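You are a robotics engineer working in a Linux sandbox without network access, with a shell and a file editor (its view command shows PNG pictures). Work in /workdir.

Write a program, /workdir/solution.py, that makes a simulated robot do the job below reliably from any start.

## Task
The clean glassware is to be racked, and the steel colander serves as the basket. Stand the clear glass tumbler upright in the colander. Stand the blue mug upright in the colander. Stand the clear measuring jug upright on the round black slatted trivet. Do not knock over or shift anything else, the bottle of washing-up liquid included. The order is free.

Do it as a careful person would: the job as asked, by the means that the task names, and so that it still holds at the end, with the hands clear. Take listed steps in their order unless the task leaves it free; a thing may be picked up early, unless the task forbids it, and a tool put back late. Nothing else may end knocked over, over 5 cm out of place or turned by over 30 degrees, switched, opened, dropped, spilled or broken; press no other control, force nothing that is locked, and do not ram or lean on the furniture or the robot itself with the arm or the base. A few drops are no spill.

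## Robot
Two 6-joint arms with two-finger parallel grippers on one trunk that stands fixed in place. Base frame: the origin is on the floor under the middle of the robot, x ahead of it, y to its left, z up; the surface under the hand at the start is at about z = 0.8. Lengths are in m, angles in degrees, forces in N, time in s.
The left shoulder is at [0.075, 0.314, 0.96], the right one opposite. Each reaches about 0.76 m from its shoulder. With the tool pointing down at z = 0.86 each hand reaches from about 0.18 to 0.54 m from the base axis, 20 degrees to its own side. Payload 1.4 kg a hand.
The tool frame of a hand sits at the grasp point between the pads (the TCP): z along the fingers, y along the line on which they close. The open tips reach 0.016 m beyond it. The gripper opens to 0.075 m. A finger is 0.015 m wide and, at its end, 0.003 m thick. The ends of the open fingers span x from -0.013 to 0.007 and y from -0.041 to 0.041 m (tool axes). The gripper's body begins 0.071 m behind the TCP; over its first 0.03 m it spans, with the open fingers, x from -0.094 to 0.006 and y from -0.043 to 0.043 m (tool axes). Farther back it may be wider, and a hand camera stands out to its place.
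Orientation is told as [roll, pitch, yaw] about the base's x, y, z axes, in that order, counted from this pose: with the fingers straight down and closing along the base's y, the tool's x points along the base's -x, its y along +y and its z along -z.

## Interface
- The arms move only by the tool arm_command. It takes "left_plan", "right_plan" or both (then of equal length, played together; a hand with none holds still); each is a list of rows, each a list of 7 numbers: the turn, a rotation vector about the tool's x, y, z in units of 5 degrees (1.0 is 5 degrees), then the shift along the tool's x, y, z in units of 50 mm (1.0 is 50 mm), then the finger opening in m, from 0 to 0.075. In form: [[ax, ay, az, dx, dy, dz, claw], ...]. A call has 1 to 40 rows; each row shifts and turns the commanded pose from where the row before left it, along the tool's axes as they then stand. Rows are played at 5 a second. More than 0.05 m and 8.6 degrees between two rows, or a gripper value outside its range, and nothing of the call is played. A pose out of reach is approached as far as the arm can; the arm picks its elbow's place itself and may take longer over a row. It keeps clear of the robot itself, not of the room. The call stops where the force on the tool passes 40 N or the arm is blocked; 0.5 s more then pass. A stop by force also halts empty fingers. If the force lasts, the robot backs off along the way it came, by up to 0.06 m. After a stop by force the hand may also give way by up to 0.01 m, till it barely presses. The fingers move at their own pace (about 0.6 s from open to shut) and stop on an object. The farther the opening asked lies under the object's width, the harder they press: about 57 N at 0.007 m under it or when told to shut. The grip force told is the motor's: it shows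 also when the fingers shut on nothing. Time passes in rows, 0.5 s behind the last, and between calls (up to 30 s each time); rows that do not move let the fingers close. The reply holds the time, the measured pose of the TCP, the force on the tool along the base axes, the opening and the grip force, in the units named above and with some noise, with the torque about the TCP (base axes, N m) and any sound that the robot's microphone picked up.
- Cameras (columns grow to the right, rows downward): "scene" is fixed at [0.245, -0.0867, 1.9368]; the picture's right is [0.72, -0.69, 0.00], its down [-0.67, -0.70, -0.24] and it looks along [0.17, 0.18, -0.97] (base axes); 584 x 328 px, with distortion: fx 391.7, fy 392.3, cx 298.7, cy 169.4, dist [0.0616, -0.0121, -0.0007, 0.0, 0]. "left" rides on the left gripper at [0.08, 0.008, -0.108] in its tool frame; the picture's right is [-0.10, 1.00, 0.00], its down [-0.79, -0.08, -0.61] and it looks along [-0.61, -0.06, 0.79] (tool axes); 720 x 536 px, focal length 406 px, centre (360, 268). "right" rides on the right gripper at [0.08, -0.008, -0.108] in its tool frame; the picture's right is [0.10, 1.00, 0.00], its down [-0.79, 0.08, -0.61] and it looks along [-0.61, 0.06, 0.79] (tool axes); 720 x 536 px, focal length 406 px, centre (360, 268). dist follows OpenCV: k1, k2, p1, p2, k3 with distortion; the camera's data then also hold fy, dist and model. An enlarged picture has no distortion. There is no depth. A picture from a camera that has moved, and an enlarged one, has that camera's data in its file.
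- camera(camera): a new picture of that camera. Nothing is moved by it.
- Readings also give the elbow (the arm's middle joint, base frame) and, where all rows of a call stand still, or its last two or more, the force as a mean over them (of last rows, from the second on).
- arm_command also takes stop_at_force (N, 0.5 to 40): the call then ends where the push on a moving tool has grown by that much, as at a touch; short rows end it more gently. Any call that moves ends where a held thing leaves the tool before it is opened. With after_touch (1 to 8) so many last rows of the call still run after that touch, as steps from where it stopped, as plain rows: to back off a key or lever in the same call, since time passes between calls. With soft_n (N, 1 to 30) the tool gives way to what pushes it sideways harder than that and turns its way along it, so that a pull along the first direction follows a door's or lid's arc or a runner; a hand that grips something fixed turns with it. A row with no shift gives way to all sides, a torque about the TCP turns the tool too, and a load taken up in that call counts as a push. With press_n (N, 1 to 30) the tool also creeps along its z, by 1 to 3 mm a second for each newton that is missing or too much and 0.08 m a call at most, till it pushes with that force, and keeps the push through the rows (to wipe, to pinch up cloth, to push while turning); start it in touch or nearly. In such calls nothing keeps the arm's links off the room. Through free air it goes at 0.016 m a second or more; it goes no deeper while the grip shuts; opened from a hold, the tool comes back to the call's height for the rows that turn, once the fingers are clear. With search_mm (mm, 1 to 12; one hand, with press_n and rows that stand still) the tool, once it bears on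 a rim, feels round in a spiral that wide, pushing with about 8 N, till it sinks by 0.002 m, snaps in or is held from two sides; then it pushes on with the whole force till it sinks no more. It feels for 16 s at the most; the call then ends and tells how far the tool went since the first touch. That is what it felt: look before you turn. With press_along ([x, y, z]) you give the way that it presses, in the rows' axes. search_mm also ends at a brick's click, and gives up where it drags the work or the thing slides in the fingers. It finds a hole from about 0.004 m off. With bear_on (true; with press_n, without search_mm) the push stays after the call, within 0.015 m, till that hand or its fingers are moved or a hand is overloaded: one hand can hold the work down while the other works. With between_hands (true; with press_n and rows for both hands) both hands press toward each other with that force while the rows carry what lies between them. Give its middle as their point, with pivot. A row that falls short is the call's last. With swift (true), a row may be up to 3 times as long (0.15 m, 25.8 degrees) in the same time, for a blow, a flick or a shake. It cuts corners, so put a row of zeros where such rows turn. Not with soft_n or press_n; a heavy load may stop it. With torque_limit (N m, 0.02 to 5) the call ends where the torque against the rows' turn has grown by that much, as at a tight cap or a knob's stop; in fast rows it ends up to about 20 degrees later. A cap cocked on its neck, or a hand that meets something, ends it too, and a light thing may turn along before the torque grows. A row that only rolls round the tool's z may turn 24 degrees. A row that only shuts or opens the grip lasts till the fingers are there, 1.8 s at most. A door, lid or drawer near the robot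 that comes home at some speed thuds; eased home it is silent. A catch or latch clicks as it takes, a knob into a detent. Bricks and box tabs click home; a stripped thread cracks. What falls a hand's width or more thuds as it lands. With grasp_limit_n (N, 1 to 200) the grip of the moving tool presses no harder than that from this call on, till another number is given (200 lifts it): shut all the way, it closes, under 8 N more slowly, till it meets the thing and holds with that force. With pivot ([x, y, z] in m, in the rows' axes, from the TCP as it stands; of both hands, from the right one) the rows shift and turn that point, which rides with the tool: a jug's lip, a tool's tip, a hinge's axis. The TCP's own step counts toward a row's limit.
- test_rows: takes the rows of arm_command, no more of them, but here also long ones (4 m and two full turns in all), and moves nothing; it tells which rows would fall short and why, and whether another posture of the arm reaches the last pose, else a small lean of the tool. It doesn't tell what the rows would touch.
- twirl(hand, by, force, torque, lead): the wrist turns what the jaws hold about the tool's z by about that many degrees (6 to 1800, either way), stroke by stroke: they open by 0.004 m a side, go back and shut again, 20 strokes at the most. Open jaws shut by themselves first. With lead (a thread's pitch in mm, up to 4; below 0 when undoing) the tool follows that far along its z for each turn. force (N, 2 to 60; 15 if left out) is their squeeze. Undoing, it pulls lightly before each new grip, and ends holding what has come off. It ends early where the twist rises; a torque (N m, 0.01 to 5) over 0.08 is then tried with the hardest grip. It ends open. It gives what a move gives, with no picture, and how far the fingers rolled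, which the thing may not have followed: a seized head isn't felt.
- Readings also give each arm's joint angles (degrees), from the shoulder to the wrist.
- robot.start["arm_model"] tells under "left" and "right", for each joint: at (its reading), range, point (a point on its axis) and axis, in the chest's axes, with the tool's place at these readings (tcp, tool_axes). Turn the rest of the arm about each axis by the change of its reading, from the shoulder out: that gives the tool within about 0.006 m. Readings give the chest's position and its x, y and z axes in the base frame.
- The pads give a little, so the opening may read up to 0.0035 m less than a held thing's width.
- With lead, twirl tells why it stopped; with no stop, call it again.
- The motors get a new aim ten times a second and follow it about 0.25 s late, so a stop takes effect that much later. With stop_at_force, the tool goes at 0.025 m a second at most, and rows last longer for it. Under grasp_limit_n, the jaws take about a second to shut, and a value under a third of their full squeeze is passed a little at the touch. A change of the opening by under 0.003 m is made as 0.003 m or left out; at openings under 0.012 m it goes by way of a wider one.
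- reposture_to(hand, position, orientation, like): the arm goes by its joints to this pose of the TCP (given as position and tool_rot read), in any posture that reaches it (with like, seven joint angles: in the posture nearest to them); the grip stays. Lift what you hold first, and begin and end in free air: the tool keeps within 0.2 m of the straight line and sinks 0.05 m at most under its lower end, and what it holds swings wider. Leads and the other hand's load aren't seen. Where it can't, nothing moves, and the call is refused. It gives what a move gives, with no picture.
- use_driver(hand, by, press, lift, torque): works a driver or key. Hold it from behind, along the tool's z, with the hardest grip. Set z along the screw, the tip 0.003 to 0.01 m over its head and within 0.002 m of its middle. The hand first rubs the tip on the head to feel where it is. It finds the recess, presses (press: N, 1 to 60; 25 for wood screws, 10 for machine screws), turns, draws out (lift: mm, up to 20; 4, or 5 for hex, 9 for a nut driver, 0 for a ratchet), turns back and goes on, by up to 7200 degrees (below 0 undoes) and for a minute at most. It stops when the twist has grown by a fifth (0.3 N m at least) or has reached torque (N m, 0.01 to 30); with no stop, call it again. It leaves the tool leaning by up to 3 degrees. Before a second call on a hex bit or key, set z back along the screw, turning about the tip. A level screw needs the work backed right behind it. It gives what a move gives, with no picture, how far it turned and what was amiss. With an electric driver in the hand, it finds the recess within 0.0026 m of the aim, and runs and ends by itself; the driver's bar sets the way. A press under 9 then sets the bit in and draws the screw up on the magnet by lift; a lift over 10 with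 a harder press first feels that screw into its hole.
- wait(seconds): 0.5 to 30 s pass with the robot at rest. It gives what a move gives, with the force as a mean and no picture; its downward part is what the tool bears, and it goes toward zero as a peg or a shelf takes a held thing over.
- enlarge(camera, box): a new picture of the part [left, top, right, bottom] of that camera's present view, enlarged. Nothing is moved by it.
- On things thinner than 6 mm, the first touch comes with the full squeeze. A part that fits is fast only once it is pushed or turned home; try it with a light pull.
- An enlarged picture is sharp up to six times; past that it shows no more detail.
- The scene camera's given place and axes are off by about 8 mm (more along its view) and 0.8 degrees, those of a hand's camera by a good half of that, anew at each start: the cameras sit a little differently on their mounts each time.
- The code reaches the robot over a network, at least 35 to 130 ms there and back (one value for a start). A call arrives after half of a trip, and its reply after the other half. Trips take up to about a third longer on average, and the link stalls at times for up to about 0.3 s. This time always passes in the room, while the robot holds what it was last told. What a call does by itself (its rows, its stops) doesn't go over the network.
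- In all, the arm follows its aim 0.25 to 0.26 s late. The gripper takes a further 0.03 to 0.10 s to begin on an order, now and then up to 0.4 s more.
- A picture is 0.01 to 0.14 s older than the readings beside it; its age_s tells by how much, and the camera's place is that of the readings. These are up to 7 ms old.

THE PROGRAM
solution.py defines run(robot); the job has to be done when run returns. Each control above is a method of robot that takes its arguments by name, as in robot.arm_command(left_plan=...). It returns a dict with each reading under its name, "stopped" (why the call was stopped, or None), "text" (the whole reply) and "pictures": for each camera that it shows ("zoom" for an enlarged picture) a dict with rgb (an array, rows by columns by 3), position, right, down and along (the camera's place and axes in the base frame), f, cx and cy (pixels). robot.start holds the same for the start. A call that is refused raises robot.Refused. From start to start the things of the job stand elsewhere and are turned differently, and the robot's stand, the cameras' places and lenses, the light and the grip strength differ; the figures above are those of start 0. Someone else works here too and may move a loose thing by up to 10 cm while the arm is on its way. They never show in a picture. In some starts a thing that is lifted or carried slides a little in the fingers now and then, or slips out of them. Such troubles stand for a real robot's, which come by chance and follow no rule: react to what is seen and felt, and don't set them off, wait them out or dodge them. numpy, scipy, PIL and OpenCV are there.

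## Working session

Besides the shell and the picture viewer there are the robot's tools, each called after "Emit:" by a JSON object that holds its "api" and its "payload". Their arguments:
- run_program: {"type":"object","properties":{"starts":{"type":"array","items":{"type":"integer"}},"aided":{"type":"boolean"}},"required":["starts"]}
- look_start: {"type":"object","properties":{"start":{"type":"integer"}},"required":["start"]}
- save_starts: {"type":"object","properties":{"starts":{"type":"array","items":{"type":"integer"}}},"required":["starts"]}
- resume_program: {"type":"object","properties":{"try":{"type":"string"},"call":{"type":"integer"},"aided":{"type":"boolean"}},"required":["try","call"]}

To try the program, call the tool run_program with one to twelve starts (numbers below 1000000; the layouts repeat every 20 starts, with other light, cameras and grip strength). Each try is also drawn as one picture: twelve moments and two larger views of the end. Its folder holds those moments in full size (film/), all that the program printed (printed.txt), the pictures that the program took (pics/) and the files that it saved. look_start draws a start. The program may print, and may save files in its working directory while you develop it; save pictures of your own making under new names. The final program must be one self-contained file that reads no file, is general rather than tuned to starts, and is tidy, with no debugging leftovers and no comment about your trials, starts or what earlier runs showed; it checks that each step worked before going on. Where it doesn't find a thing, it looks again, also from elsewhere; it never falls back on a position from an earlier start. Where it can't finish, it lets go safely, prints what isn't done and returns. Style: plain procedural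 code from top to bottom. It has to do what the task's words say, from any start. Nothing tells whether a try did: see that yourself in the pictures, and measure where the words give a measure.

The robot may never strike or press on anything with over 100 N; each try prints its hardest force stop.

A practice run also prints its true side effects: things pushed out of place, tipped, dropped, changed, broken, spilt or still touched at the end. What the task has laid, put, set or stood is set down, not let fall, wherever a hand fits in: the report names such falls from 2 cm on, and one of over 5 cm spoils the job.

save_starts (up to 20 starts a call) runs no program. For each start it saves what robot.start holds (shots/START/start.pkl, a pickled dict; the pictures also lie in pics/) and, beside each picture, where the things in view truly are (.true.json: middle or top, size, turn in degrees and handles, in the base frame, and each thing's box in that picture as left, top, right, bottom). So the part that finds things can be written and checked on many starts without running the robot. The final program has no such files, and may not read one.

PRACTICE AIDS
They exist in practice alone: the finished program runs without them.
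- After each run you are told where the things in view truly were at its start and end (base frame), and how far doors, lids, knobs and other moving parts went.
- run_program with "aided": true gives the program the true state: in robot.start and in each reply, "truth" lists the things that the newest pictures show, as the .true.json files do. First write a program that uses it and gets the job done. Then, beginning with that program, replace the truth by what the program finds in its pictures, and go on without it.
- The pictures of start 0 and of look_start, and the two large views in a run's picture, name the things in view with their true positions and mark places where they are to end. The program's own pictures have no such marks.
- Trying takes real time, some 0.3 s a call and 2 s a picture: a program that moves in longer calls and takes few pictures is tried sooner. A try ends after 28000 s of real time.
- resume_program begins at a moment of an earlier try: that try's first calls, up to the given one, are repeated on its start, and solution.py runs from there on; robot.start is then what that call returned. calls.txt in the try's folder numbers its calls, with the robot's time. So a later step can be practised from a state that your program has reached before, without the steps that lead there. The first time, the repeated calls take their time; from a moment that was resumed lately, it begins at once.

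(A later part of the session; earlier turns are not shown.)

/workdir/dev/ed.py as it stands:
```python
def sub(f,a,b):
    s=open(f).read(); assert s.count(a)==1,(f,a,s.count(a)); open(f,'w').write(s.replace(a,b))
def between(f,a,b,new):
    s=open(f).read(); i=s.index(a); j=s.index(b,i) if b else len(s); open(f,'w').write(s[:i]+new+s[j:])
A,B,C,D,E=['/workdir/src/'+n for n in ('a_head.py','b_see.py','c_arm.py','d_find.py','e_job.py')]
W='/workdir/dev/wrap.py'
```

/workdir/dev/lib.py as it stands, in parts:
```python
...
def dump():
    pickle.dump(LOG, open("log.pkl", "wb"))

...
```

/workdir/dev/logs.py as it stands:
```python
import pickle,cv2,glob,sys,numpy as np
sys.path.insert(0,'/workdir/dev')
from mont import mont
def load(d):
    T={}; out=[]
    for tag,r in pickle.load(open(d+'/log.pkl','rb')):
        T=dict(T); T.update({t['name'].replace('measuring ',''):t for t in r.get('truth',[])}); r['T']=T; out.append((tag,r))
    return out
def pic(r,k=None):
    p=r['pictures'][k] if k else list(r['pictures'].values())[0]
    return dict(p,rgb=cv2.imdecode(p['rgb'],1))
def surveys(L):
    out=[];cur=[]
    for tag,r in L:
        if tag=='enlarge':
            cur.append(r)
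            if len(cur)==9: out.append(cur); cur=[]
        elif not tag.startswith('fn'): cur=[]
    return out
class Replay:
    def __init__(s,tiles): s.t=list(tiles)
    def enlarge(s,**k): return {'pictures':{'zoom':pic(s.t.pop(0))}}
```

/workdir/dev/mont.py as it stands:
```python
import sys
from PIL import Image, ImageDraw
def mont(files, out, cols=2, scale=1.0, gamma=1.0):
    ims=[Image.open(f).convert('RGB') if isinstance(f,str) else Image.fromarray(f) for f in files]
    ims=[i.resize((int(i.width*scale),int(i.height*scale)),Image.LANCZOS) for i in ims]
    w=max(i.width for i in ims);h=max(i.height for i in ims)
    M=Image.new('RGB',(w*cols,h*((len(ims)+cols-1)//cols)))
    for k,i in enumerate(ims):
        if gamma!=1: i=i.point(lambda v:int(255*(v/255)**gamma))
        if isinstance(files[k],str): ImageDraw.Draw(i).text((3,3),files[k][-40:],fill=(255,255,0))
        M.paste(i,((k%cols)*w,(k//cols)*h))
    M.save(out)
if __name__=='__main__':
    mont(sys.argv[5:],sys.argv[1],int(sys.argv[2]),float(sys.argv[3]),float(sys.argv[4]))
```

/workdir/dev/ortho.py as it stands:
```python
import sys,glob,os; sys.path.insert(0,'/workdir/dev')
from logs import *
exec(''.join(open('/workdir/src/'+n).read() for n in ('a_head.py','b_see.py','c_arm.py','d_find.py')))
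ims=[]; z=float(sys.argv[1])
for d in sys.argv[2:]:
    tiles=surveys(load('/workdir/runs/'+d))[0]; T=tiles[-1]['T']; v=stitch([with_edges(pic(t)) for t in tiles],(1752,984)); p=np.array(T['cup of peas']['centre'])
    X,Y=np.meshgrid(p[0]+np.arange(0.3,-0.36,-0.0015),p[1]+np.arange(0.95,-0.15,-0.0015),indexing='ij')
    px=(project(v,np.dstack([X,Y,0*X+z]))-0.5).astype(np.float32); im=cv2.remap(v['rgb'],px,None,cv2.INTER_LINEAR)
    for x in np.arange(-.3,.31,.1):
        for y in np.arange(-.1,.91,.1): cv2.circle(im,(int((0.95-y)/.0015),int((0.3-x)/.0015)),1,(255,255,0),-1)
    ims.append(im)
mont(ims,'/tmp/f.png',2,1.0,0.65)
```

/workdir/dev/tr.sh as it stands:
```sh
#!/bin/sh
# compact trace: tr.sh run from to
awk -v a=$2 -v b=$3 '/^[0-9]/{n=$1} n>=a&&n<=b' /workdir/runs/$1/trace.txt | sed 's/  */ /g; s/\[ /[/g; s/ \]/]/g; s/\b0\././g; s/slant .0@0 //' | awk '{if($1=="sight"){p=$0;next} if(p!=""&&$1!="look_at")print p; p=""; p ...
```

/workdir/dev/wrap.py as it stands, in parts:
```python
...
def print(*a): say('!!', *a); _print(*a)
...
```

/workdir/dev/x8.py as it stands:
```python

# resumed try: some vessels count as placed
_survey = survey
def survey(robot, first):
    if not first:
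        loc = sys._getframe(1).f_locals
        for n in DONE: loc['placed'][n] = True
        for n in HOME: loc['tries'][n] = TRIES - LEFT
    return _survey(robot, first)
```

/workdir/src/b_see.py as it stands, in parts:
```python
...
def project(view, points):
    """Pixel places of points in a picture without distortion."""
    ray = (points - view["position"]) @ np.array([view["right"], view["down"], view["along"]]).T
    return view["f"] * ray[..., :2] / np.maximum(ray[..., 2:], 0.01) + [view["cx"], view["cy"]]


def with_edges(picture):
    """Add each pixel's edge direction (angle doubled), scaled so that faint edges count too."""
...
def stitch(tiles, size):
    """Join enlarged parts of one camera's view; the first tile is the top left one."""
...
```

```bash
cd /workdir && cat src/e_job.py
```

```text
# ---------------------------------------------------------------- taking and setting down

def rim_grip(name, heading, side, tilt, thing):
    """The pose that pinches a vessel's wall, on the hand's left (side 1) or right (side -1).

    Heading and tilt count as if the vessel stood upright.
    """
    back, front = np.tan(np.radians([tilt, WEDGE - tilt]))
    depth = PINCH_SPAN[name] / (back + front)
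    point = side * (RADIUS[name] - 0.004) * unit(heading + 90) + depth * ((back - front) / 2 * unit(heading) - UP)
    axes, frame = facing(heading, tilt), tipped_to(thing["axis"])
    return thing["place"] + frame @ (point - axes @ WEDGE_POINT), frame @ axes


def wall_is_free(name, thing, heading, side):
    """Whether a pinch keeps off the handle and the spout."""
    off = abs(wrap(heading + 90 * side - thing["yaw"]))
    return {"tumbler": True, "mug": off > 55, "jug": 40 < off < 130}[name]


def handle_grip(place, heading, tilt):
    """The pose that holds the bar of a standing jug's handle from behind."""
    return place - 0.089 * unit(heading) - 0.06 * UP, facing(heading, tilt)


def loop_grip(approach, twist, side, jug):
    """The pose that holds the bar of a lying jug's handle, with one finger between it and the wall."""
    along, closing = np.roll(unit(approach), 1), np.array([side, 0.0, 0.0])
    axes = frame_of(jug) @ turn(twist * UP) @ np.column_stack([np.cross(closing, along), closing, along])
    return jug["place"] + frame_of(jug) @ [0.094, 0, -0.06] - 0.009 * axes[:, 2], axes


def note_hold(arm, thing):
    """Keep the held thing's place and axes in the tool's frame."""
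    arm["hold"] = true_axes(arm).T @ (thing["place"] - arm["place"]), true_axes(arm).T @ frame_of(thing)


def close_on(robot, arm, name, thing, pose, part):
    """Move the open fingers in, shut them, and check that they hold something as wide as that part."""
    go(robot, arm, [pose], 0.012)
    lag = np.linalg.norm(arm["place"] - pose[0])
    if lag > 0.024:
        raise Setback("the fingers met something on their way in")
    if lag > 0.005:
        go(robot, arm, [made_up(arm, pose, 0.01)], 0.008)
    opening, squeeze = arm["opening"], WALL_SQUEEZE[name] * (1 if slant(thing["axis"]) < 45 else 2)
    go(robot, arm, [], opening=0.0, grasp_limit_n=squeeze if part == "wall" else HANDLE_SQUEEZE)
    if not WIDTHS[part][0] < arm["width"] < WIDTHS[part][1]:
        go(robot, arm, [], opening=opening)
        go(robot, arm, [(pose[0] - 0.04 * pose[1][:, 2], pose[1])], 0.015)
        raise Setback("the fingers got no proper hold")
    arm["held"], arm["part"] = name, part
    note_hold(arm, thing)


def take(robot, arm, name, thing, grip, part="wall"):
    """Take a vessel at the pose grip(vessel), once two close looks agree on its place. Returns it as last seen."""
    planned, level = thing["place"], slant(thing["axis"]) < 0.01
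    place, axes = grip(thing)
    arm["misses"].append(place)
    back = -axes[:, 2] if level or part == "bar" else 0.45 * thing["axis"] - 0.7 * axes[:, 2]
    back = back * (0.03 + RADIUS[name])
    travel(robot, arm, (place + 1.6 * back, axes), opening=0.04 if part == "wall" else 0.03)
    thing = look_at(hand_view(robot, arm), arm, name, thing, level)
    for _ in range(4):
        before = thing["place"]
        if apart(before, planned) > 0.045:
            break
        place, axes = grip(thing)
        go(robot, arm, [(place + back, axes)], 0.025)
        thing = look_at(hand_view(robot, arm), arm, name, thing, level, (0.04, 0.04, 0.013))
        if apart(thing["place"], before) < 0.006:
            close_on(robot, arm, name, thing, grip(thing), part)
            arm["misses"].clear()
            return thing
    raise Setback(f"the {name} has been moved")


def check_hold(robot, arm):
    """See how the held vessel sits in the fingers now. Returns how far it has slid down and swung.

    The hand's camera sees a vessel that is held by its wall. Of one held by its handle, the
    scene camera tells the swing.
    """
    name, (offset, frame), axes, hand = arm["held"], arm["hold"], true_axes(arm), arm["place"]
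    if arm["width"] < 0.002:
        raise Setback(f"the {name} has slipped out")
    before = thing_at(hand + axes @ offset, axes @ frame)
    lower = dict(before, place=before["place"] - 0.018 * UP)
    if arm["part"] == "wall":
        guesses = [swung(lower, turn(swing * axes[:, 1]), hand) for swing in range(-18, 19, 6)]
        seen = sight(hand_view(robot, arm), arm, name, guesses, (0.017, 0.017, 0.029))
    else:
        guesses = [swung(lower, turn(swing * axes[:, 1]), hand) for swing in range(-12, 67, 4)]
        fit = match(scene_around(robot, middle(name, before), 0.15), name, guesses, (0.029, 0.029, 0.025), 2.0)
        seen = swung(dict(before, score=fit["score"]), turn(np.degrees(np.cross(before["axis"], fit["axis"]))), hand)
    if seen["score"] < 0.35:
        return 0.0, 0.0
    note_hold(arm, seen)
    return offset @ frame[:, 2] - (seen["place"] - hand) @ seen["axis"], slant((axes @ frame).T @ seen["axis"])


def standing_on(arm, foot, axes, axis=UP):
    """The hand pose, near the given axes, that stands the held vessel on a spot."""
    offset, frame = arm["hold"]
    axes = tipped_to(axis) @ tipped_to(axes @ frame[:, 2]).T @ axes
    return foot + HEIGHT[arm["held"]] * axis - axes @ offset, axes


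def handiest_stand(arm, foot, axes, spins, obstacles):
    """The best such pose among some spins about the vertical; if the hand needs it, the vessel leans a little."""
    plans = []
    for spin, lean in product(spins, (0, 8, 16, 24)):
        upright = standing_on(arm, foot, turn(spin * UP) @ axes)[1]
        pose = standing_on(arm, foot, upright, turn(lean * unit(bearing(upright[:, 2]) + 90)) @ UP)
        plans.append((awkwardness(arm, pose, obstacles) + 0.4 * abs(spin) + 4 * lean, spin, lean, pose))
    return min(plans)[3]


def set_down(robot, arm, pose, early=0.03):
    """Lower the held thing till it rests, no more than so early; the soft arm then stops following."""
    above = pose[0] + (early + 0.02) * UP, pose[1]
    go(robot, arm, [above], 0.015)
    aim, axes = made_up(arm, above, 0.008)
    heights = []
    for height in np.arange(above[0][2] - 0.01, pose[0][2] - 0.065, -0.008):
        go(robot, arm, [(at_height(aim, height), axes)], 0.009)
        heights.append(arm["place"][2])
        if len(heights) > 2 and heights[-3] - heights[-1] < 0.006 and heights[-1] > height + 0.006:
            if heights[-1] > pose[0][2] + early:
                raise Setback(f"the {arm['held']} came down on something too high")
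            return
    raise Setback(f"the {arm['held']} found nothing to stand on")


def let_go(robot, arm, away=0.085 * UP):
    """Stop pressing, open, and draw the fingers away."""
    place, axes = arm["place"], true_axes(arm)
    go(robot, arm, [(place, axes)], 0.01)
    arm["held"] = None
    go(robot, arm, [], opening=0.06 if arm["part"] == "handle" else 0.032)
    go(robot, arm, [(place + away, axes)], 0.015)


def others_than(name, things):
    return {other: thing for other, thing in things.items() if other != name}


def free_spot(name, spot, others):
    """A place on the counter, at or beside the spot, that keeps a vessel off the other things."""
    places = at_height(spot, COUNTER) + np.array([[0, 0, 0], [0, 0.05, 0], [0, -0.05, 0], [0, 0.1, 0], [0, 0.15, 0]])
    room = np.full(len(places), 0.03)
    for other, thing in others.items():
        room = np.minimum(room, apart(places, middle(other, thing)) - RADIUS[other] - RADIUS[name])
    return places[room.argmax()]


def stand_on_counter(robot, arm, spot, things):
    """Stand the held vessel on the counter at about the spot, however it sits in the fingers."""
    check_hold(robot, arm)
    others = others_than(arm["held"], things)
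    foot = free_spot(arm["held"], spot, others)
    place, axes = handiest_stand(arm, foot, true_axes(arm), range(-180, 180, 10), others)
    travel(robot, arm, (place + 0.08 * UP, axes), 0.025)
    check_hold(robot, arm)
    place, axes = handiest_stand(arm, foot, axes, [0], others)
    set_down(robot, arm, (place, axes), 0.05)
    let_go(robot, arm, 0.06 * UP - 0.03 * axes[:, 2] if arm["part"] == "wall" else -0.07 * axes[:, 2])


def stand_up(robot, arm, name, spot, things):
    """Take a vessel that has tipped over by its wall, or the jug by its handle, and stand it on the counter."""
    others, plans = others_than(name, things), []
    thing = look_at(view_from_above(robot, arm, middle(name, things[name])), arm, name, things[name], False)
    grips = [(partial(rim_grip, name, heading, side, tilt), "wall", abs(tilt - WEDGE / 2))
             for heading, side, tilt in product(range(0, 360, 15), (1, -1), range(-20, 61, 10))
             if wall_is_free(name, thing, heading, side)]
    if name == "jug":
        grips += [(partial(loop_grip, approach + lean, twist, side), "bar", abs(lean) + 2 * abs(twist) - 100)
                  for approach, lean, twist, side in product((0, 180), range(-40, 41, 10), range(-30, 31, 10), (1, -1))]
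    standing = {"place": at_height(spot, COUNTER + HEIGHT[name]), "axis": UP}
    for grip, part, cost in grips:
        place, axes = grip(thing)
        poses = (place + 0.006 * UP, axes), (place - 0.07 * axes[:, 2], axes)
        if min(clearance(pose, others) for pose in poses) > (-0.01 if part == "bar" else 0.003):
            if lean_into_reach(arm, place, wrist_angles(arm, place, axes))[0] < 5:
                cost += slant(-axes[:, 2]) + max(awkwardness(arm, pose, others) for pose in poses)
                stood = [turn(spin * UP) @ tipped_to(thing["axis"]).T for spin in range(0, 360, 30)]
                cost += min(awkwardness(arm, (standing["place"] + by @ (place - thing["place"]), by @ axes), others)
                            for by in stood)
                plans.append((cost, len(plans), grip, part))
    if not plans:
        raise Setback(f"the {name} lies where the hand can't get at it")
    take(robot, arm, name, thing, *min(plans)[2:])
    go(robot, arm, [(at_height(arm["place"], TRAVEL_HEIGHT - 0.02), true_axes(arm))], 0.02)
    stand_on_counter(robot, arm, spot, things)


def clear_hand(robot, arm, spots, things):
    """Stand whatever is still held on the counter, at the last right where the hand is, and park the arm."""
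    for last in (False, False, True, True):
        try:
            if arm["held"] and arm["width"] > 0.002 and not last:
                stand_on_counter(robot, arm, spots[arm["held"]], things)
            elif arm["held"] and arm["width"] > 0.002:
                low = at_height(arm["place"], COUNTER + 0.06)
                set_down(robot, arm, (low, true_axes(arm)), arm["place"][2] - low[2] + 0.01)
                let_go(robot, arm)
            arm["held"] = None
            park(robot, arm)
            return
        except (Setback, robot.Refused) as setback:
            print(f"{arm['hand']} hand: {setback}")
    raise Setback(f"the {arm['hand']} hand can't get clear")


# ---------------------------------------------------------------- the jug

def off_colander(place, room, things):
    """A place, moved out to at least that far from the colander's middle."""
    if "colander" not in things:
        return place
    colander = things["colander"]["place"]
    return place + max(0, room - apart(place, colander)) * unit(bearing(place - colander))


def turn_jug(robot, arm, goals, things):
    """Lift the jug a little by its wall and stand it as one of the goals asks: cost, shift and yaw."""
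    jug, others, plans = things["jug"], others_than("jug", things), []
    for (cost, shift, yaw), twist, side, tilt in product(goals, range(-110, 111, 10), (1, -1), (12, 22, 32)):
        heading, by = outward(arm, jug["place"]) + twist, wrap(yaw - jug["yaw"])
        if wall_is_free("jug", jug, heading, side) and abs(twist + by) < 111:
            stations = [(heading + done * by, jug["place"] + done * shift + 0.01 * UP) for done in (0, 0.5, 1)]
            poses = [rim_grip("jug", way, side, tilt, dict(jug, place=place)) for way, place in stations]
            cost = 0.6 * cost + max(awkwardness(arm, pose, others) for pose in poses) + 0.3 * tilt
            plans.append((cost, len(plans), heading, side, tilt, by, shift))
    if not plans:
        raise Setback("no grip turns the jug's handle toward the arm")
    heading, side, tilt, by, shift = min(plans)[2:]
    jug = take(robot, arm, "jug", jug, partial(rim_grip, "jug", heading, side, tilt))

    lifted = jug["place"] + 0.07 * UP
    pivot = off_colander(lifted + shift, 0.28, others)
    stations = [(lifted, 0)] + [(pivot, done) for done in np.linspace(0, 1, int(abs(by) / 7) + 2)]
    stations += [(lifted + shift, 1), (jug["place"] + shift, 1)]
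    way = [rim_grip("jug", heading + done * by, side, tilt, dict(jug, place=place)) for place, done in stations]
    go(robot, arm, way[:1], 0.015)
    go(robot, arm, way[1:-1])
    check_hold(robot, arm)
    set_down(robot, arm, standing_on(arm, jug["place"] + shift - HEIGHT["jug"] * UP, way[-1][1]))
    let_go(robot, arm)


def rack_jug(robot, arm, spot, things):
    """Carry the jug to the trivet by its handle. Returns False if it had to be turned for that instead."""
    jug, trivet, others = things["jug"], things["trivet"], others_than("jug", things)
    racked = trivet["place"] + (HEIGHT["jug"] + 0.01) * UP
    _, heading, tilt = min((awkwardness(arm, handle_grip(racked, heading, tilt), others) + 2 * tilt, heading, tilt)
                           for heading in outward(arm, racked) + np.arange(-10, 36, 5) for tilt in range(40, 62, 3))
    goals, to_spot = [], at_height(spot - jug["place"], 0)
    for part, askew in product((0, 0.5, 1) if np.linalg.norm(to_spot) > 0.02 else (0,), range(-15, 61, 15)):
        place = jug["place"] + part * to_spot
        way = outward(arm, place) + askew
        goals.append((awkwardness(arm, handle_grip(place, way, tilt), others), part * to_spot, way + 180))
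    handiest = min(goal[0] for goal in goals)
    if awkwardness(arm, handle_grip(jug["place"], jug["yaw"] + 180, tilt), others) > max(85, handiest + 35):
        turn_jug(robot, arm, goals, things)
        return False

    above = jug["place"] + 0.09 * unit(jug["yaw"]) + 0.075 * UP
    travel(robot, arm, (above, facing(jug["yaw"] + 180, 20)), opening=0.065)
    seen = look_at(hand_view(robot, arm), arm, "jug", jug)
    place, axes = handle_grip(seen["place"], seen["yaw"] + 180, tilt)
    back = 0.03 * unit(seen["yaw"])
    go(robot, arm, [(place + back + 0.08 * UP, axes), (place + back + 0.03 * UP, axes)])
    if moved_by(robot, "jug", jug).any():
        raise Setback("the jug has been moved")
    close_on(robot, arm, "jug", seen, (place, axes), "handle")
    inward = np.clip(apart(racked, jug["place"]) - 0.27, 0, 0.08) * unit(bearing(racked - jug["place"]))
    inward = off_colander(jug["place"] + inward, 0.25, others) - jug["place"]  # away from the counter's edge
    go(robot, arm, [(place + 0.029 * UP, axes), (at_height(place + inward, TRAVEL_HEIGHT - 0.02), axes)], 0.015)

    # The hand's and the scene camera's views of the jug differ about as their views of the trivet do.
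    # The jug lands a little short, since the arm springs forward as the trivet takes the weight.
    foot = trivet["place"] + seen["place"] - jug["place"] - 0.008 * unit(heading)
    place, axes = standing_on(arm, foot, facing(heading, tilt))
    go(robot, arm, [(at_height(place - 0.02 * unit(heading), TRAVEL_HEIGHT - 0.03), axes)], 0.02)
    foot = foot + moved_by(robot, "trivet", trivet)
    if check_hold(robot, arm)[1] > 28:
        raise Setback("the jug has swung in the fingers")
    set_down(robot, arm, handiest_stand(arm, foot, axes, [0], others), 0.05)
    let_go(robot, arm, 0.08 * UP - 0.04 * unit(heading))
    return True


# ---------------------------------------------------------------- the mug and the tumbler

def handle_in_way(yaw, free_side):
    """A cost for a mug's handle that points at the tumbler's spot or at the colander's near wall."""
    return 3 * max(0, abs(abs(wrap(yaw - free_side)) - 105) - 20)


def leaves_room(name, things):
    """Whether a cup stands far enough aside in the colander for the other one, with its handle out of the way."""
    cup, colander = middle(name, things[name]), things["colander"]["place"]
    handle_aside = name != "mug" or abs(wrap(things[name]["yaw"] - bearing(colander - cup))) > 45
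    return apart(cup, colander) > 0.012 and handle_aside


def drop_risk(pinched_side):
    """A cost for the side of a pinch. What slips falls that way: best along the counter, not over its edge."""
    return 0.35 * abs(wrap(pinched_side - 80)) + 90 * max(0, -unit(pinched_side)[0])


def rack_cup(robot, arm, name, things):
    """Stand the mug or the tumbler in the colander.

    Its flat floor takes only one of them: the first goes to the floor's edge, and the second
    close beside it, where the bowl's slope and the first one hold it upright.
    """
    thing, others, skew = things[name], others_than(name, things), arm["skew"]
    floor = things["colander"]["place"] - COLANDER_DEPTH * UP
    partner, out = PARTNER[name], outward(arm, floor)
    second, free_side = is_home(partner, things), out + 135
    foot, axis = floor - (0.03 if is_home(name, things) else 0.024) * unit(free_side), UP
    if second:
        neighbour = middle(partner, things[partner])
        free_side = bearing(floor + 0.004 * unit(free_side) - neighbour)
        foot = neighbour + 0.08 * unit(free_side)
        raised = max(0, apart(foot, floor) - 0.025)
        foot = at_height(foot, floor[2] + raised)
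        if raised > 0.01:  # the slope will push the foot toward the neighbour
            axis = turn(3 * unit(free_side - 90)) @ UP

    plans, standing = [], {"place": foot + HEIGHT[name] * UP, "axis": UP}
    for side, tilt in product((1, -1), (20, 24, 29, 35)):
        picks = [(awkwardness(arm, rim_grip(name, heading, side, tilt, thing), others), heading)
                 for heading in outward(arm, thing["place"]) + np.arange(-80, 81, 10)
                 if wall_is_free(name, thing, heading, side)]
        puts = [(awkwardness(arm, rim_grip(name, heading, side, tilt, standing), {}), heading)
                for heading in out + np.arange(-90, 91, 10)
                if not second or abs(wrap(heading + 90 * side - free_side)) < 80]
        for (pick_cost, pick), (put_cost, put) in product(picks, puts):
            in_way = handle_in_way(thing["yaw"] + put - pick, free_side) if name == "mug" else 0
            cost = pick_cost + drop_risk(pick + 90 * side) + 2 * put_cost + in_way + 4 * tilt
            plans.append((cost, side, tilt, pick, put))
    _, side, tilt, pick, put = min(plans)

    take(robot, arm, name, thing, partial(rim_grip, name, pick, side, tilt))
    over_rim = floor[2] + COLANDER_DEPTH + 0.055
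    go(robot, arm, [(at_height(arm["place"], over_rim + 0.065), true_axes(arm))], 0.02)
    if check_hold(robot, arm)[0] > 0.022:
        raise Setback(f"the {name} has slid to the fingertips")
    arm["skew"] = skew
    go(robot, arm, [standing_on(arm, at_height(foot, over_rim), facing(put, tilt))], 0.025)
    shift = moved_by(robot, "colander", things["colander"])
    foot = foot + shift
    go(robot, arm, [standing_on(arm, at_height(foot, over_rim - 0.02), facing(put, tilt), axis)], 0.02)
    check_hold(robot, arm)
    if second:
        expected = dict(things[partner], place=things[partner]["place"] + shift)
        seen = sight(hand_view(robot, arm), arm, partner, [expected], (0.017, 0.017, 0.017))
        if seen["score"] > 0.6 and np.linalg.norm(seen["place"] - expected["place"]) < 0.02:
            foot = foot + seen["place"] - expected["place"]
    set_down(robot, arm, standing_on(arm, foot, facing(put, tilt), axis))
    let_go(robot, arm)


# ---------------------------------------------------------------- the job

def is_racked(name, things):
    return is_home(name, things) and slant(things[name]["axis"]) < UPRIGHT


def work_on(robot, arms, name, spots, things):
    """Take the next step with a vessel. Returns True if it was set down where it belongs."""
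    between = (spots[name] + things[name]["place"] + things[HOME[name]]["place"]) / 3
    arm, idle = sorted(arms, key=lambda arm: apart(MOUNT[arm["hand"]], between))
    park(robot, idle)
    if slant(things[name]["axis"]) > UPRIGHT:
        stand_up(robot, arm, name, spots[name], things)
        return False
    if name == "jug":
        return rack_jug(robot, arm, spots[name], things)
    if is_racked(PARTNER[name], things) and not leaves_room(PARTNER[name], things) and not is_home(name, things):
        rack_cup(robot, arm, PARTNER[name], things)
        return False
    rack_cup(robot, arm, name, things)
    return True


def run(robot):
    arms = [new_arm(robot, hand) for hand in MOUNT]
    tries, placed = dict.fromkeys(HOME, 0), dict.fromkeys(HOME, False)
    things, spots, first = {}, {}, {}
    try:
        for _ in range(3 * TRIES):
            for arm in arms:
                clear_hand(robot, arm, spots, things)
            things = survey(robot, first)
            try:
                for name in RADIUS:
                    if name not in things and tries.get(name, 0) < TRIES:
                        search_by_hand(robot, arms, name, things, first)
                for name in HOME:
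                    if name in things and HOME[name] in things:
                        spots.setdefault(name, middle(name, things[name]))
                    else:
                        tries[name] += TRIES // 2 + 1
                if "colander" in things and (placed["jug"] or tries["jug"] >= TRIES):
                    look_into_colander(robot, arms[0], things)
                done = [name for name in HOME if placed[name] and is_racked(name, things)]
                open_names = [name for name in HOME if name not in done and tries[name] < TRIES]
                if not open_names:
                    break
                name = open_names[0]
                if name in things and HOME[name] in things:
                    tries[name], placed[name] = tries[name] + 1, False
                    placed[name] = work_on(robot, arms, name, spots, things)
            except (Setback, robot.Refused) as setback:
                print(f"Setback: {setback}")
        for arm in arms:
            clear_hand(robot, arm, spots, things)
    except (Setback, robot.Refused) as setback:
        print(f"Giving up: {setback}")
    for name, home in HOME.items():
        if not is_racked(name, things):
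            print(f"Not done: the {name} is not seen standing at the {home}.")
```

```bash
cd /workdir && ./build.sh && python -c "import ast;ast.parse(open('solution.py').read())" && cat build.sh && cat wrap.py && cat slips.py && ls runs | tail -30 && df -h /workdir | tail -1
```

```text
#!/bin/sh
cd /workdir; cat src/[a-e]_*.py > solution.py
[ "$1" = dev ] && cat dev/wrap.py >> solution.py
python3 -c "import ast;ast.parse(open('/workdir/solution.py').read())"cat: wrap.py: No such file or directory
```

```bash
cd /workdir && cat x3.py x8.py ed.py tr.sh; cat sv.py; cat ortho.py; cp -r src /tmp/src_v5
```

```text
cat: x3.py: No such file or directory
cat: x8.py: No such file or directory
cat: ed.py: No such file or directory
cat: tr.sh: No such file or directory
cat: sv.py: No such file or directory
cat: ortho.py: No such file or directory
```

```bash
cd /workdir/dev && ls && cat wrap.py && cat slips.py && ls ../runs | tail -30 && df -h /workdir | tail -1
```

```text
__pycache__
base.py
collect.py
colsee.py
data.py
e1.py
e2.py
e3.py
e4.py
e5.py
e6.py
ed.py
fake.py
fcal.py
fcal2.py
fcal3.py
fcal4.py
fing.py
holds.py
hs.py
hs2.py
kin.py
lib.py
logs.py
mont.py
ortho.py
pre.py
see0.py
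setdowns.py
slips.py
sshow.py
sv.py
svshow.py
tr.sh
vis.py
wrap.py
x1.py
x2.py
x3.py
x4.py
x7.py
x8.py


# ================================================================ development wrapper
import pickle, sys, time, copy, traceback
LOG, TR, OUT = [], {}, []
np.set_printoptions(precision=3, suppress=True, linewidth=200)
def say(*a): OUT.append(' '.join(str(x) for x in a))
def tname(n): return 'measuring jug' if n == 'jug' else n
def tplace(n):
    t = TR.get(tname(n))
    if not t: return np.full(3, np.nan)
    return np.array(t['centre']) - {'mug': 0.019, 'jug': 0.0145}.get(n, 0) * unit(t['yaw']) + HEIGHT[n] / 2 * UP
def tline():
    return ' '.join(f"{n[:3]}{tplace(n)}t{TR[tname(n)]['tilt']}" for n in CUR if tname(n) in TR)
CUR = []
class Spy:
    def __init__(s, robot):
        s.r = robot; s.Refused = robot.Refused; s.start = robot.start; s.n = 0; s.note('start', {}, robot.start)
    def note(s, name, k, r):
        TR.update({t['name']: t for t in r.get('truth', [])})
        keep = dict(r); keep['pictures'] = {c: dict(p, rgb=cv2.imencode('.png', p['rgb'], [cv2.IMWRITE_PNG_COMPRESSION, 1])[1]) for c, p in r.get('pictures', {}).items()}
        LOG.append((name, keep))
    def __getattr__(s, name):
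        def call(**k):
            r = getattr(s.r, name)(**k); s.n += 1; s.note(name, k, r)
            if name == 'arm_command':
                h = 'left' if 'left_plan' in k else 'right'
                f = sys._getframe(1)
                while f.f_code.co_name in ('go', 'travel', 'play'): f = f.f_back
                g = sys._getframe(1).f_locals.get('planned', {}).get('aim', [np.zeros(3)])[0]
                say(f"{s.n} t{r['time_s']:.0f} {f.f_code.co_name} {h[0]}{len(k[h+'_plan'])}", np.array(r[h + '_position']), 'e', np.round((r[h + '_position'] - g) * 1000).astype(int), np.round(r[h + '_tool_rot']).astype(int), 'F', np.round(r[h + '_force']).astype(int), 'w', r[h + '_width'], tline(), r['stopped'] or '', *[f'{a}: {b}' for a, b in r.items() if 'sound' in a or 'hear' in a or 'reach' in a])
            return r
        return call
def spy(fn, text):
    f = globals()[fn]
    def g(*a, **k):
        before = copy.deepcopy([{p: q for p, q in x.items() if p != 'mount_scores'} if isinstance(x, dict) else x for x in a if not isinstance(x, Spy) and not (isinstance(x, dict) and ('rgb' in x or 'edges' in x))])
        r = f(*a, **k); LOG.append(('fn ' + fn, {'args': before, 'out': copy.deepcopy(r)})); say('   ', fn, text(a, r)); return r
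    globals()[fn] = g
def fit_text(n, r): return f"{n} {r['place']} err {np.round((r['place'] - tplace(n)) * 1000)} slant {slant(r['axis']):.1f}@{bearing(r['axis']):.0f} yaw {r['yaw']:.0f} s {r['score']:.2f}"
spy('sight', lambda a, r: fit_text(a[2], r))
spy('look_at', lambda a, r: fit_text(a[2], r) + f" skew {slant(a[1]['skew'][:, 2]):.1f}@{bearing(a[1]['skew'][:, 2]):.0f}")
spy('survey', lambda a, r: ' | '.join(f"{n[:3]} {t['place']} {t['score']:.2f}" + (f" TIP{slant(t['axis']):.0f}@{bearing(t['axis']):.0f}" if slant(t['axis']) > 1 else '') + (f" y{t['yaw']:.0f}" if n in ('mug', 'jug') else '') for n, t in r.items()))
spy('moved_by', lambda a, r: f"{a[1]} {r}")
_work, _run = work_on, run
def work_on(robot, arms, name, *a):
    CUR[:] = [name] + (['mug'] if name == 'tumbler' else []); say('== work', name); return _work(robot, arms, name, *a)
spy('check_hold', lambda a, r: f"{a[1]['held']} slid {r[0]*1000:.0f} swung {r[1]:.0f} depth {a[1]['hold'][0] @ a[1]['hold'][1][:, 2] * 1000:.0f}")
_print = print
def print(*a): say('!!', *a); _print(*a)
def run(robot):
    s = Spy(robot)
    try:
        _run(s)
    except BaseException:
        say(traceback.format_exc()); raise
    finally:
        if 'mug' in TR:
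            CUR[:] = HOME
            print('END', ' '.join(f"{n} off {apart(tplace(n), tplace(HOME[n])):.3f} z {tplace(n)[2]-HEIGHT[n]:.3f} tilt {TR[tname(n)]['tilt']};" for n in HOME if tname(n) in TR), f"m-t {apart(tplace('mug'), tplace('tumbler')):.3f}")
        open('trace.txt', 'w').write('\n'.join(OUT) + '\n')
        pickle.dump(LOG, open('log.pkl', 'wb'))
_cal = calibrated
def calibrated(arm, picture):
    v = _cal(arm, picture); m = tuple(np.round(MISMOUNTS[arm['mount_scores'].argmax()] * 1000).astype(int).tolist())
    if np.linalg.norm(np.subtract(m, TR.get('m' + arm['hand'], (99, 0, 0)))) > 2.5: say('    mount', arm['hand'], m); TR['m' + arm['hand']] = m
    return v
import sys,glob,os; sys.path.insert(0,'/workdir/dev')
from logs import *
exec(''.join(open('/workdir/src/'+n).read() for n in ('a_head.py','b_see.py','c_arm.py')))
np.set_printoptions(precision=0,suppress=True,linewidth=200)
def tp(T,n): t=T[n]; return np.array(t['centre'])-{'mug':.019,'jug':.0145}.get(n,0)*unit(t['yaw'])
for d in sorted(sum([glob.glob('/workdir/runs/'+a) for a in sys.argv[1:]],[])):
    if not os.path.exists(d+'/log.pkl') or 'left the tool' not in open(d+'/printed.txt').read(): continue
    L=[(t,r) for t,r in load(d) if not t.startswith('fn')]
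    for i,(t,r) in enumerate(L):
        if t=='arm_command' and r['stopped'] and 'left the tool' in r['stopped']:
            h='left' if '(left' in r['stopped'] else 'right'; p=[x for tt,x in L[:i] if tt=='arm_command'][-1]
            hp=np.array(p[h+'_position']); n=min(HOME,key=lambda n:apart(tp(p['T'],n),hp) if n in p['T'] else 9)
            e=[x for tt,x in L[i:] if tt=='enlarge']
            if len(e)<9: continue
            e=e[8]['T']; a=tp(p['T'],n); q=np.array(r[h+'_position']); m=tp(e,n)-a; side=bearing(hp-a); ax=tool_axes(p[h+'_tool_rot'])
            print(d[14:].replace('start',''),n[:3],'row',r['stopped'].split()[3],f"w{p[h+'_width']*1000:.0f}>{r[h+'_width']*1000:.0f} g{p[h+'_grip_force']:.0f} from z{(a[2]-HEIGHT[n]/2-.8)*1000:.0f} rise{(q-hp)[2]*1000:.0f} side{side:.0f} head{bearing(ax[:,2]):.0f} | at stop t{r['T'][n]['tilt']} | moved {apart(m,0*m)*1000:.0f}@{bearing(m):.0f} t{e[n]['tilt']} z{tp(e,n)[2]:.2f}")
024_start108
024_start76
024_start78
024_start81
024_start93
025_start108
026_start121
026_start122
026_start123
026_start124
026_start125
026_start126
026_start127
026_start128
026_start129
027_start121
028_start121
029_start127
030_start125
031_start125
032_start130
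032_start131
032_start132
032_start133
032_start134
032_start135
032_start136
032_start137
032_start138
032_start139
/dev/vda        252G  7.6G   74G  10% /
```

```bash
cd /workdir/dev && for f in x3.py x8.py ed.py tr.sh sv.py ortho.py collect.py; do echo "#### $f"; cat $f; done
```

```text
#### x3.py

# staging: lay vessels on their sides after the first survey, then go on with the job
_survey, _job = survey, _run
STAGE = ('tumbler', 'mug', 'jug')
def survey(robot, first):
    if first: return _survey(robot, first)
    arms = sys._getframe(1).f_locals['arms']; spots = sys._getframe(1).f_locals['spots']
    rng = np.random.default_rng(int(abs(robot.start['left_position'][0]) * 1e4 + robot.start['pictures']['scene']['f'] * 10))
    for name in STAGE:
        for _ in range(3):
            things = _survey(robot, first); CUR[:] = [name]
            arm = arms[name == 'jug']; t = things[name]; others = others_than(name, things); spots.setdefault(name, middle(name, t))
            way = rng.uniform(-60, 80) if name == 'jug' else rng.uniform(30, 170)
            tip = turn(58 * unit(way + 90)); edge = at_height(t['place'], COUNTER) + FOOT_RADIUS[name] * unit(way)
            shift = 0.012 * UP - (0.11 if name == 'jug' else 0.04) * unit(way); plans = []
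            for heading, side, tilt, spin in product(range(-120, 121, 15), (1, -1), (0, 20, 40), range(-90, 91, 30)):
                if wall_is_free(name, t, heading, side):
                    p, a = rim_grip(name, heading + spin, side, tilt, t); end = edge + shift + tip @ (p - edge), tip @ a
                    down = abs(wrap(t['yaw'] + spin - way)) < 60 and name != 'tumbler'
                    plans.append((awkwardness(arm, rim_grip(name, heading, side, tilt, t), others) + awkwardness(arm, end, others) + 300 * down, len(plans), heading, side, tilt, end))
            _, _, heading, side, tilt, end = min(plans)
            try:
                seen = take(robot, arm, name, t, partial(rim_grip, name, heading, side, tilt)); d = seen['place'] - t['place']
                go(robot, arm, [(arm['place'] + 0.035 * UP, true_axes(arm)), (end[0] + d + 0.025 * UP, end[1]), (end[0] + d, end[1])], 0.02)
                let_go(robot, arm, 0.06 * tip @ UP); park(robot, arm); say('staged', name, way); break
            except Setback as e:
                print('staging', e); clear_hand(robot, arm, spots, things)
    return _survey(robot, first)
#### x8.py

# resumed try: some vessels count as placed
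_survey = survey
def survey(robot, first):
    if not first:
        loc = sys._getframe(1).f_locals
        for n in DONE: loc['placed'][n] = True
        for n in HOME: loc['tries'][n] = TRIES - LEFT
    return _survey(robot, first)
#### ed.py
def sub(f,a,b):
    s=open(f).read(); assert s.count(a)==1,(f,a,s.count(a)); open(f,'w').write(s.replace(a,b))
def between(f,a,b,new):
    s=open(f).read(); i=s.index(a); j=s.index(b,i) if b else len(s); open(f,'w').write(s[:i]+new+s[j:])
A,B,C,D,E=['/workdir/src/'+n for n in ('a_head.py','b_see.py','c_arm.py','d_find.py','e_job.py')]
W='/workdir/dev/wrap.py'
#### tr.sh
#!/bin/sh
# compact trace: tr.sh run from to
awk -v a=$2 -v b=$3 '/^[0-9]/{n=$1} n>=a&&n<=b' /workdir/runs/$1/trace.txt | sed 's/  */ /g; s/\[ /[/g; s/ \]/]/g; s/\b0\././g; s/slant .0@0 //' | awk '{if($1=="sight"){p=$0;next} if(p!=""&&$1!="look_at")print p; p=""; print}' | cut -c1-${4:-170}
#### sv.py
import sys,time; sys.path.insert(0,'/workdir/dev')
from logs import *
from multiprocessing import Pool
cv2.setNumThreads(1)
exec(''.join(open('/workdir/src/'+n).read() for n in ('a_head.py','b_see.py','c_arm.py','d_find.py','e_job.py')))
def FIRST(i):
    j=[k for k in range(len(S)) if S[k][0]==S[i][0]][0]
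    if j==i: return {}
    if FC.get('j')!=j: FC.update(j=j,f={}); survey(Replay(S[j][1]),FC['f'])
    return FC['f']
FC={}
S=pickle.load(open(sys.argv[1] if len(sys.argv)>1 else '/tmp/surveys.pkl','rb'))
def one(i):
    run_,tiles=S[i]; t0=time.process_time()
    th=survey(Replay(tiles),FIRST(i)); T=tiles[-1]['T']; msg=[]; sc={}
    for n in RADIUS:
        t=T.get(n)
        if t is None: msg.append(f'{n} no truth'); continue
        c=np.array(t['centre'])-{'mug':.019,'jug':.0145}.get(n,0)*unit(t['yaw'])
        if n not in th: msg.append(f'{n} MISSING true {c.round(2)} tilt {t["tilt"]}'); continue
        f=th[n]; e=apart(middle(n,f),c); sc[n]=f['score']
        if e>0.045: msg.append(f'{n} FALSE s{f["score"]:.2f} at {f["place"].round(2)} tip {slant(f["axis"]):.0f} true {c.round(2)} tilt {t["tilt"]}')
        elif abs(slant(f['axis'])-t['tilt'])>12: msg.append(f'{n} TILT {slant(f["axis"]):.0f} vs {t["tilt"]} s{f["score"]:.2f}')
        elif n in('mug','jug') and abs(wrap(f['yaw']-t['yaw']))>15: msg.append(f'{n} yaw {f["yaw"]:.0f} vs {t["yaw"]} home {is_home(n,th)}')
        elif t['tilt']>12: msg.append(f'{n} ok tilt {slant(f["axis"]):.0f}@{bearing(f["axis"]):.0f} vs {t["tilt"]} s{f["score"]:.2f}')
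    return i,run_,msg,sc,time.process_time()-t0
with Pool(2) as p: R=p.map(one,list(map(int,sys.argv[2:])) or range(len(S)))
for i,r,m,sc,t in R:
    if m: print(i,r,f'{t:.0f}s',m)
for n in RADIUS: print(n,np.percentile([sc[n] for _,_,_,sc,_ in R if n in sc],[0,5,25,50,100]).round(2))
print('time',np.percentile([r[4] for r in R],[50,100]))
#### ortho.py
import sys,glob,os; sys.path.insert(0,'/workdir/dev')
from logs import *
exec(''.join(open('/workdir/src/'+n).read() for n in ('a_head.py','b_see.py','c_arm.py','d_find.py')))
ims=[]; z=float(sys.argv[1])
for d in sys.argv[2:]:
    tiles=surveys(load('/workdir/runs/'+d))[0]; T=tiles[-1]['T']; v=stitch([with_edges(pic(t)) for t in tiles],(1752,984)); p=np.array(T['cup of peas']['centre'])
    X,Y=np.meshgrid(p[0]+np.arange(0.3,-0.36,-0.0015),p[1]+np.arange(0.95,-0.15,-0.0015),indexing='ij')
    px=(project(v,np.dstack([X,Y,0*X+z]))-0.5).astype(np.float32); im=cv2.remap(v['rgb'],px,None,cv2.INTER_LINEAR)
    for x in np.arange(-.3,.31,.1):
        for y in np.arange(-.1,.91,.1): cv2.circle(im,(int((0.95-y)/.0015),int((0.3-x)/.0015)),1,(255,255,0),-1)
    ims.append(im)
mont(ims,'/tmp/f.png',2,1.0,0.65)
#### collect.py
import sys; sys.path.insert(0,'dev')
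from logs import *
out=[];sv=[]
for d in sorted(sys.argv[1:]):
    L=load(d); cam=None; now={}
    for i,(t,r) in enumerate(L):
        if 'time_s' in r: now=r['time_s']
        if t=='camera' and 'scene' not in r['pictures']: cam=dict(r,time_s=now)
        if t=='fn sight' and not (out and out[-1]['cam'] is cam and out[-1]['args'][1]==r['args'][1]):
            out.append(dict(run=d[5:].replace('start',''),cam=cam,args=r['args'],out=r['out'],T=cam['T'],held=r['args'][0]['width']<0.025))
    for s in surveys(L): sv.append((d[5:].replace('start',''),s))
pickle.dump(out,open('/tmp/sights.pkl','wb')); pickle.dump(sv,open('/tmp/surveys.pkl','wb')); print(len(out),len(sv))
```

```bash
cd /workdir && time python3 dev/slips.py '0[0-3]*' 2>&1 | tail -60; cat dev/logs.py
```

```text
010_15 tum row 9 w6>0 g52 from z1 rise126 side87 head-8 | at stop t87 | moved 112@87 t87 z0.84
012_41 mug row 7 w9>0 g55 from z0 rise106 side163 head76 | at stop t110 | moved 303@140 t89 z0.03
012_49 mug row 6 w7>0 g57 from z0 rise94 side124 head35 | at stop t0 | moved 40@161 t0 z0.85
012_53 mug row 10 w7>0 g53 from z0 rise162 side143 head56 | at stop t90 | moved 44276@-80 t75 z-60.01
016_62 jug row 10 w21>0 g55 from z0 rise122 side-174 head12 | at stop t40 | moved 133@-177 t40 z0.85
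016_65 tum row 6 w7>0 g31 from z1 rise85 side90 head-1 | at stop t0 | moved 18@119 t0 z0.85
016_78 jug row 6 w5>3 g25 from z0 rise60 side-84 head10 | at stop t5 | moved 18@35 t0 z0.87
016_78 mug row 5 w7>4 g47 from z1 rise41 side2 head-97 | at stop t3 | moved 46@59 t0 z0.85
016_81 mug row 5 w7>5 g11 from z2 rise85 side-49 head39 | at stop t0 | moved 45@-68 t0 z0.85
016_81 tum row 5 w6>0 g17 from z-0 rise77 side99 head7 | at stop t0 | moved 20@117 t0 z0.85
016_93 tum row 7 w6>0 g31 from z1 rise104 side103 head13 | at stop t0 | moved 40@-100 t0 z0.85
018_108 jug row 6 w22>0 g53 from z147 rise5 side-139 head43 | at stop t84 | moved 461@-131 t86 z0.05
018_108 tum row 14 w7>0 g12 from z-0 rise179 side101 head5 | at stop t87 | moved 45093@-80 t86 z-60.00
032_130 tum row 6 w7>0 g13 from z1 rise72 side86 head-11 | at stop t0 | moved 7@-8 t0 z0.85
032_133 jug row 13 w21>0 g53 from z-1 rise129 side171 head-13 | at stop t52 | moved 594@-96 t86 z0.05
032_134 mug row 7 w7>0 g45 from z1 rise107 side19 head-73 | at stop t0 | moved 33@7 t0 z0.85
032_134 tum row 6 w6>0 g31 from z1 rise88 side89 head-7 | at stop t0 | moved 29@115 t0 z0.85
032_134 mug row 6 w7>0 g38 from z23 rise65 side51 head-43 | at stop t0 | moved 3@88 t0 z0.87
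032_138 mug row 7 w7>0 g18 from z2 rise96 side-2 head-100 | at stop t0 | moved 32@-22 t0 z0.85
032_138 mug row 8 w7>0 g38 from z1 rise143 side9 head-88 | at stop t89 | moved 137@4 t89 z0.83
import pickle,cv2,glob,sys,numpy as np
sys.path.insert(0,'/workdir/dev')
from mont import mont
def load(d):
    T={}; out=[]
    for tag,r in pickle.load(open(d+'/log.pkl','rb')):
        T=dict(T); T.update({t['name'].replace('measuring ',''):t for t in r.get('truth',[])}); r['T']=T; out.append((tag,r))
    return out
def pic(r,k=None):
    p=r['pictures'][k] if k else list(r['pictures'].values())[0]
    return dict(p,rgb=cv2.imdecode(p['rgb'],1))
def surveys(L):
    out=[];cur=[]
    for tag,r in L:
        if tag=='enlarge':
            cur.append(r)
            if len(cur)==9: out.append(cur); cur=[]
        elif not tag.startswith('fn'): cur=[]
    return out
class Replay:
    def __init__(s,tiles): s.t=list(tiles)
    def enlarge(s,**k): return {'pictures':{'zoom':pic(s.t.pop(0))}}
real	0m5.838s
user	0m1.323s
sys	0m4.638s
```

```bash
cd /workdir && cat > dev/firsts.py <<'EOF'
# collect the first survey of every aided run
import sys,glob,os; sys.path.insert(0,'/workdir/dev')
from logs import *
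out={}
for d in sorted(glob.glob('/workdir/runs/*')):
    if not os.path.exists(d+'/log.pkl'): continue
    n=int(d.split('start')[1])
    if n in out: continue
    L=load(d)
    if L[0][1].get('time_s',1)>0.5: continue
    s=surveys(L)
    if s and 'cup of peas' in s[0][-1]['T']: out[n]=s[0]
pickle.dump(out,open('/tmp/firsts.pkl','wb')); print(sorted(out), sorted({n%20 for n in out}))
for k in range(20):
    for n in out:
        if n%20==k:
            T=out[n][-1]['T']; p=np.array(T['cup of peas']['centre'])
            print(n,p[:2].round(2),' '.join(f"{a[:4] if 'cup' not in a else a[7:11]}({(np.array(t['centre'])-p)[0]*100:.0f},{(np.array(t['centre'])-p)[1]*100:.0f},y{t['yaw']:.0f})" for a,t in T.items() if 'centre' in t and a!='cup of peas'))
            break
print(T['cup of peas'],T['colander'])
EOF
python3 dev/firsts.py
```

```text
[0, 2, 3, 6, 7, 11, 12, 15, 18, 41, 43, 44, 45, 46, 48, 49, 50, 52, 53, 54, 56, 62, 64, 65, 67, 71, 73, 74, 78, 79, 81, 89, 93, 95, 96, 103, 104, 106, 108, 110, 114, 117, 130, 131, 132, 133, 134, 135, 136, 137, 138, 139] [0, 1, 2, 3, 4, 5, 6, 7, 8, 9, 10, 11, 12, 13, 14, 15, 16, 17, 18, 19]Traceback (most recent call last):
  File "/workdir/dev/firsts.py", line 18, in <module>
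    print(n,p[:2].round(2),' '.join(f"{a[:4] if 'cup' not in a else a[7:11]}({(np.array(t['centre'])-p)[0]*100:.0f},{(np.array(t['centre'])-p)[1]*100:.0f},y{t['yaw']:.0f})" for a,t in T.items() if 'centre' in t and a!='cup of peas'))
                           ~~~~~~~~^^^^^^^^^^^^^^^^^^^^^^^^^^^^^^^^^^^^^^^^^^^^^^^^^^^^^^^^^^^^^^^^^^^^^^^^^^^^^^^^^^^^^^^^^^^^^^^^^^^^^^^^^^^^^^^^^^^^^^^^^^^^^^^^^^^^^^^^^^^^^^^^^^^^^^^^^^^^^^^^^^^^^^^^^^^^^^^^^^^^^^^^^^^^^^^^^^^^^
  File "/workdir/dev/firsts.py", line 18, in <genexpr>
    print(n,p[:2].round(2),' '.join(f"{a[:4] if 'cup' not in a else a[7:11]}({(np.array(t['centre'])-p)[0]*100:.0f},{(np.array(t['centre'])-p)[1]*100:.0f},y{t['yaw']:.0f})" for a,t in T.items() if 'centre' in t and a!='cup of peas'))
                                                                                                                                                             ~^^^^^^^
KeyError: 'yaw'
```

```bash
cd /workdir && cat > /tmp/a.py <<'EOF'
import pickle,numpy as np
out=pickle.load(open('/tmp/firsts.pkl','rb'))
for k in range(20):
    for n in out:
        if n%20==k:
            T=out[n][-1]['T']; p=np.array(T['cup of peas']['centre'])
            print(n,p[:2].round(2),' '.join(f"{a[:4] if 'cup' not in a else a[7:11]}({(np.array(t['centre'])-p)[0]*100:.0f},{(np.array(t['centre'])-p)[1]*100:.0f}"+(f",y{t.get('yaw',0):.0f})" if a in('jug','colander') else ')') for a,t in sorted(T.items()) if 'centre' in t and a not in('cup of peas','cup of sweetcorn') and 'yaw' in t))
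            break
print(T['cup of peas'],T['colander'],list(T))
EOF
python3 /tmp/a.py
cat > /tmp/b.py <<'EOF'
import sys,glob,os; sys.path.insert(0,'/workdir/dev')
from logs import *
exec(''.join(open('/workdir/src/'+n).read() for n in ('a_head.py','b_see.py','c_arm.py','d_find.py')))
out=pickle.load(open('/tmp/firsts.pkl','rb')); ims=[]
for k in range(20):
    n=[n for n in out if n%20==k][-1]
    tiles=out[n]; T=tiles[-1]['T']; v=stitch([with_edges(pic(t)) for t in tiles],(1752,984)); p=np.array(T['cup of peas']['centre'])
    X,Y=np.meshgrid(p[0]+np.arange(0.2,-0.34,-0.0018),p[1]+np.arange(0.5,-0.12,-0.0018),indexing='ij')
    px=(project(v,np.dstack([X,Y,0*X+.9]))-0.5).astype(np.float32); im=cv2.remap(v['rgb'],px,None,cv2.INTER_LINEAR)
    cv2.putText(im,str(n),(3,15),0,.5,(255,255,0),1); ims.append(im)
mont(ims,'/tmp/f.png',5,1.0,0.75)
EOF
python3 /tmp/b.py
```

```text
0 [ 0.63 -0.24] cola(-19,28,y173) jug(-19,-1,y60) mug(-24,59) triv(9,16) tumb(-8,57) wash(24,31)
41 [ 0.58 -0.19] cola(-18,33,y-2) jug(-19,-1,y-58) mug(-28,64) pot (34,1) triv(10,16) tumb(-15,56) wash(15,35)
2 [ 0.63 -0.29] cola(-13,29,y-90) jug(-17,2,y89) mug(-15,52) triv(9,16) tumb(-16,66) wash(26,32)
43 [ 0.63 -0.29] cola(-18,26,y-4) jug(-20,-1,y-78) mug(-26,58) triv(12,20) tumb(-10,55) wash(20,34)
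44 [ 0.68 -0.19] cola(-13,29,y-90) jug(-20,-2,y108) mug(-26,51) triv(9,16) tumb(-22,63) wash(11,31)
45 [ 0.68 -0.24] cola(-19,29,y171) jug(-20,-3,y-65) mug(-27,67) triv(9,16) tumb(-16,51) wash(25,30)
46 [ 0.68 -0.29] cola(-19,32,y2) jug(-16,2,y112) mug(-27,55) triv(7,16) tumb(-7,55) wash(13,34)
7 [ 0.63 -0.19] cola(-13,29,y-90) jug(-17,3,y166) mug(-28,58) triv(9,16) tumb(-12,64) wash(24,33)
48 [ 0.63 -0.24] cola(-13,29,y-90) jug(-17,-3,y-44) mug(-22,55) triv(9,16) tumb(-7,54) wash(14,31)
49 [ 0.63 -0.24] cola(-13,29,y-90) jug(-21,2,y-30) mug(-18,65) triv(9,18) tumb(-16,52) wash(19,35)
50 [ 0.68 -0.29] cola(-19,31,y7) jug(-21,1,y146) mug(-25,64) triv(9,16) tumb(-12,52) wash(16,32)
11 [ 0.68 -0.19] cola(-16,37,y-178) jug(-24,2,y40) mug(-24,66) triv(11,16) tumb(-10,59) wash(8,32)
52 [ 0.63 -0.29] cola(-18,25,y-94) jug(-16,-1,y90) mug(-26,60) triv(9,16) tumb(-12,56) wash(5,33)
53 [ 0.63 -0.19] cola(-13,29,y-90) jug(-20,1,y168) mug(-26,61) triv(9,16) tumb(-12,60) wash(3,30)
54 [ 0.63 -0.24] cola(-13,29,y-90) jug(-18,4,y3) mug(-25,54) triv(9,16) tumb(-8,51) wash(20,34)
15 [ 0.63 -0.24] cola(-13,29,y-90) jug(-15,-1,y178) mug(-25,56) triv(9,16) tumb(-8,51) wash(15,32)
56 [ 0.63 -0.24] cola(-13,29,y-90) jug(-24,2,y137) mug(-16,64) triv(11,17) tumb(-12,50) wash(16,32) wood(18,44)
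117 [ 0.63 -0.29] cola(-17,31,y-1) jug(-22,2,y-109) mug(-22,67) triv(9,16) tumb(-8,55) wash(14,35)
18 [ 0.68 -0.29] cola(-19,26,y179) jug(-22,1,y-29) mug(-19,47) triv(7,18) tumb(-15,63) wash(5,33)
79 [ 0.63 -0.29] cola(-13,29,y-90) jug(-23,-5,y-40) mug(-20,53) triv(9,16) tumb(-9,53) wash(22,32)
{'name': 'cup of peas', 'centre': [0.63, -0.29, 0.838], 'size': [0.096, 0.094, 0.075], 'yaw': -90.0, 'tilt': 0, 'foot_top_z': [0.8, 0.875]} {'name': 'colander', 'centre': [0.5, 0.0, 0.862], 'size': [0.3, 0.236, 0.125], 'yaw': -90.0, 'tilt': 0, 'foot_top_z': [0.8, 0.925], 'handles': [[0.5, -0.147, 0.921], [0.5, 0.147, 0.921]]} ['tumbler', 'colander', 'mug', 'jug', 'trivet', 'washing-up liquid', 'cup of peas', 'cup of sweetcorn', 'right burner knob', 'top counter unit drawer']
```

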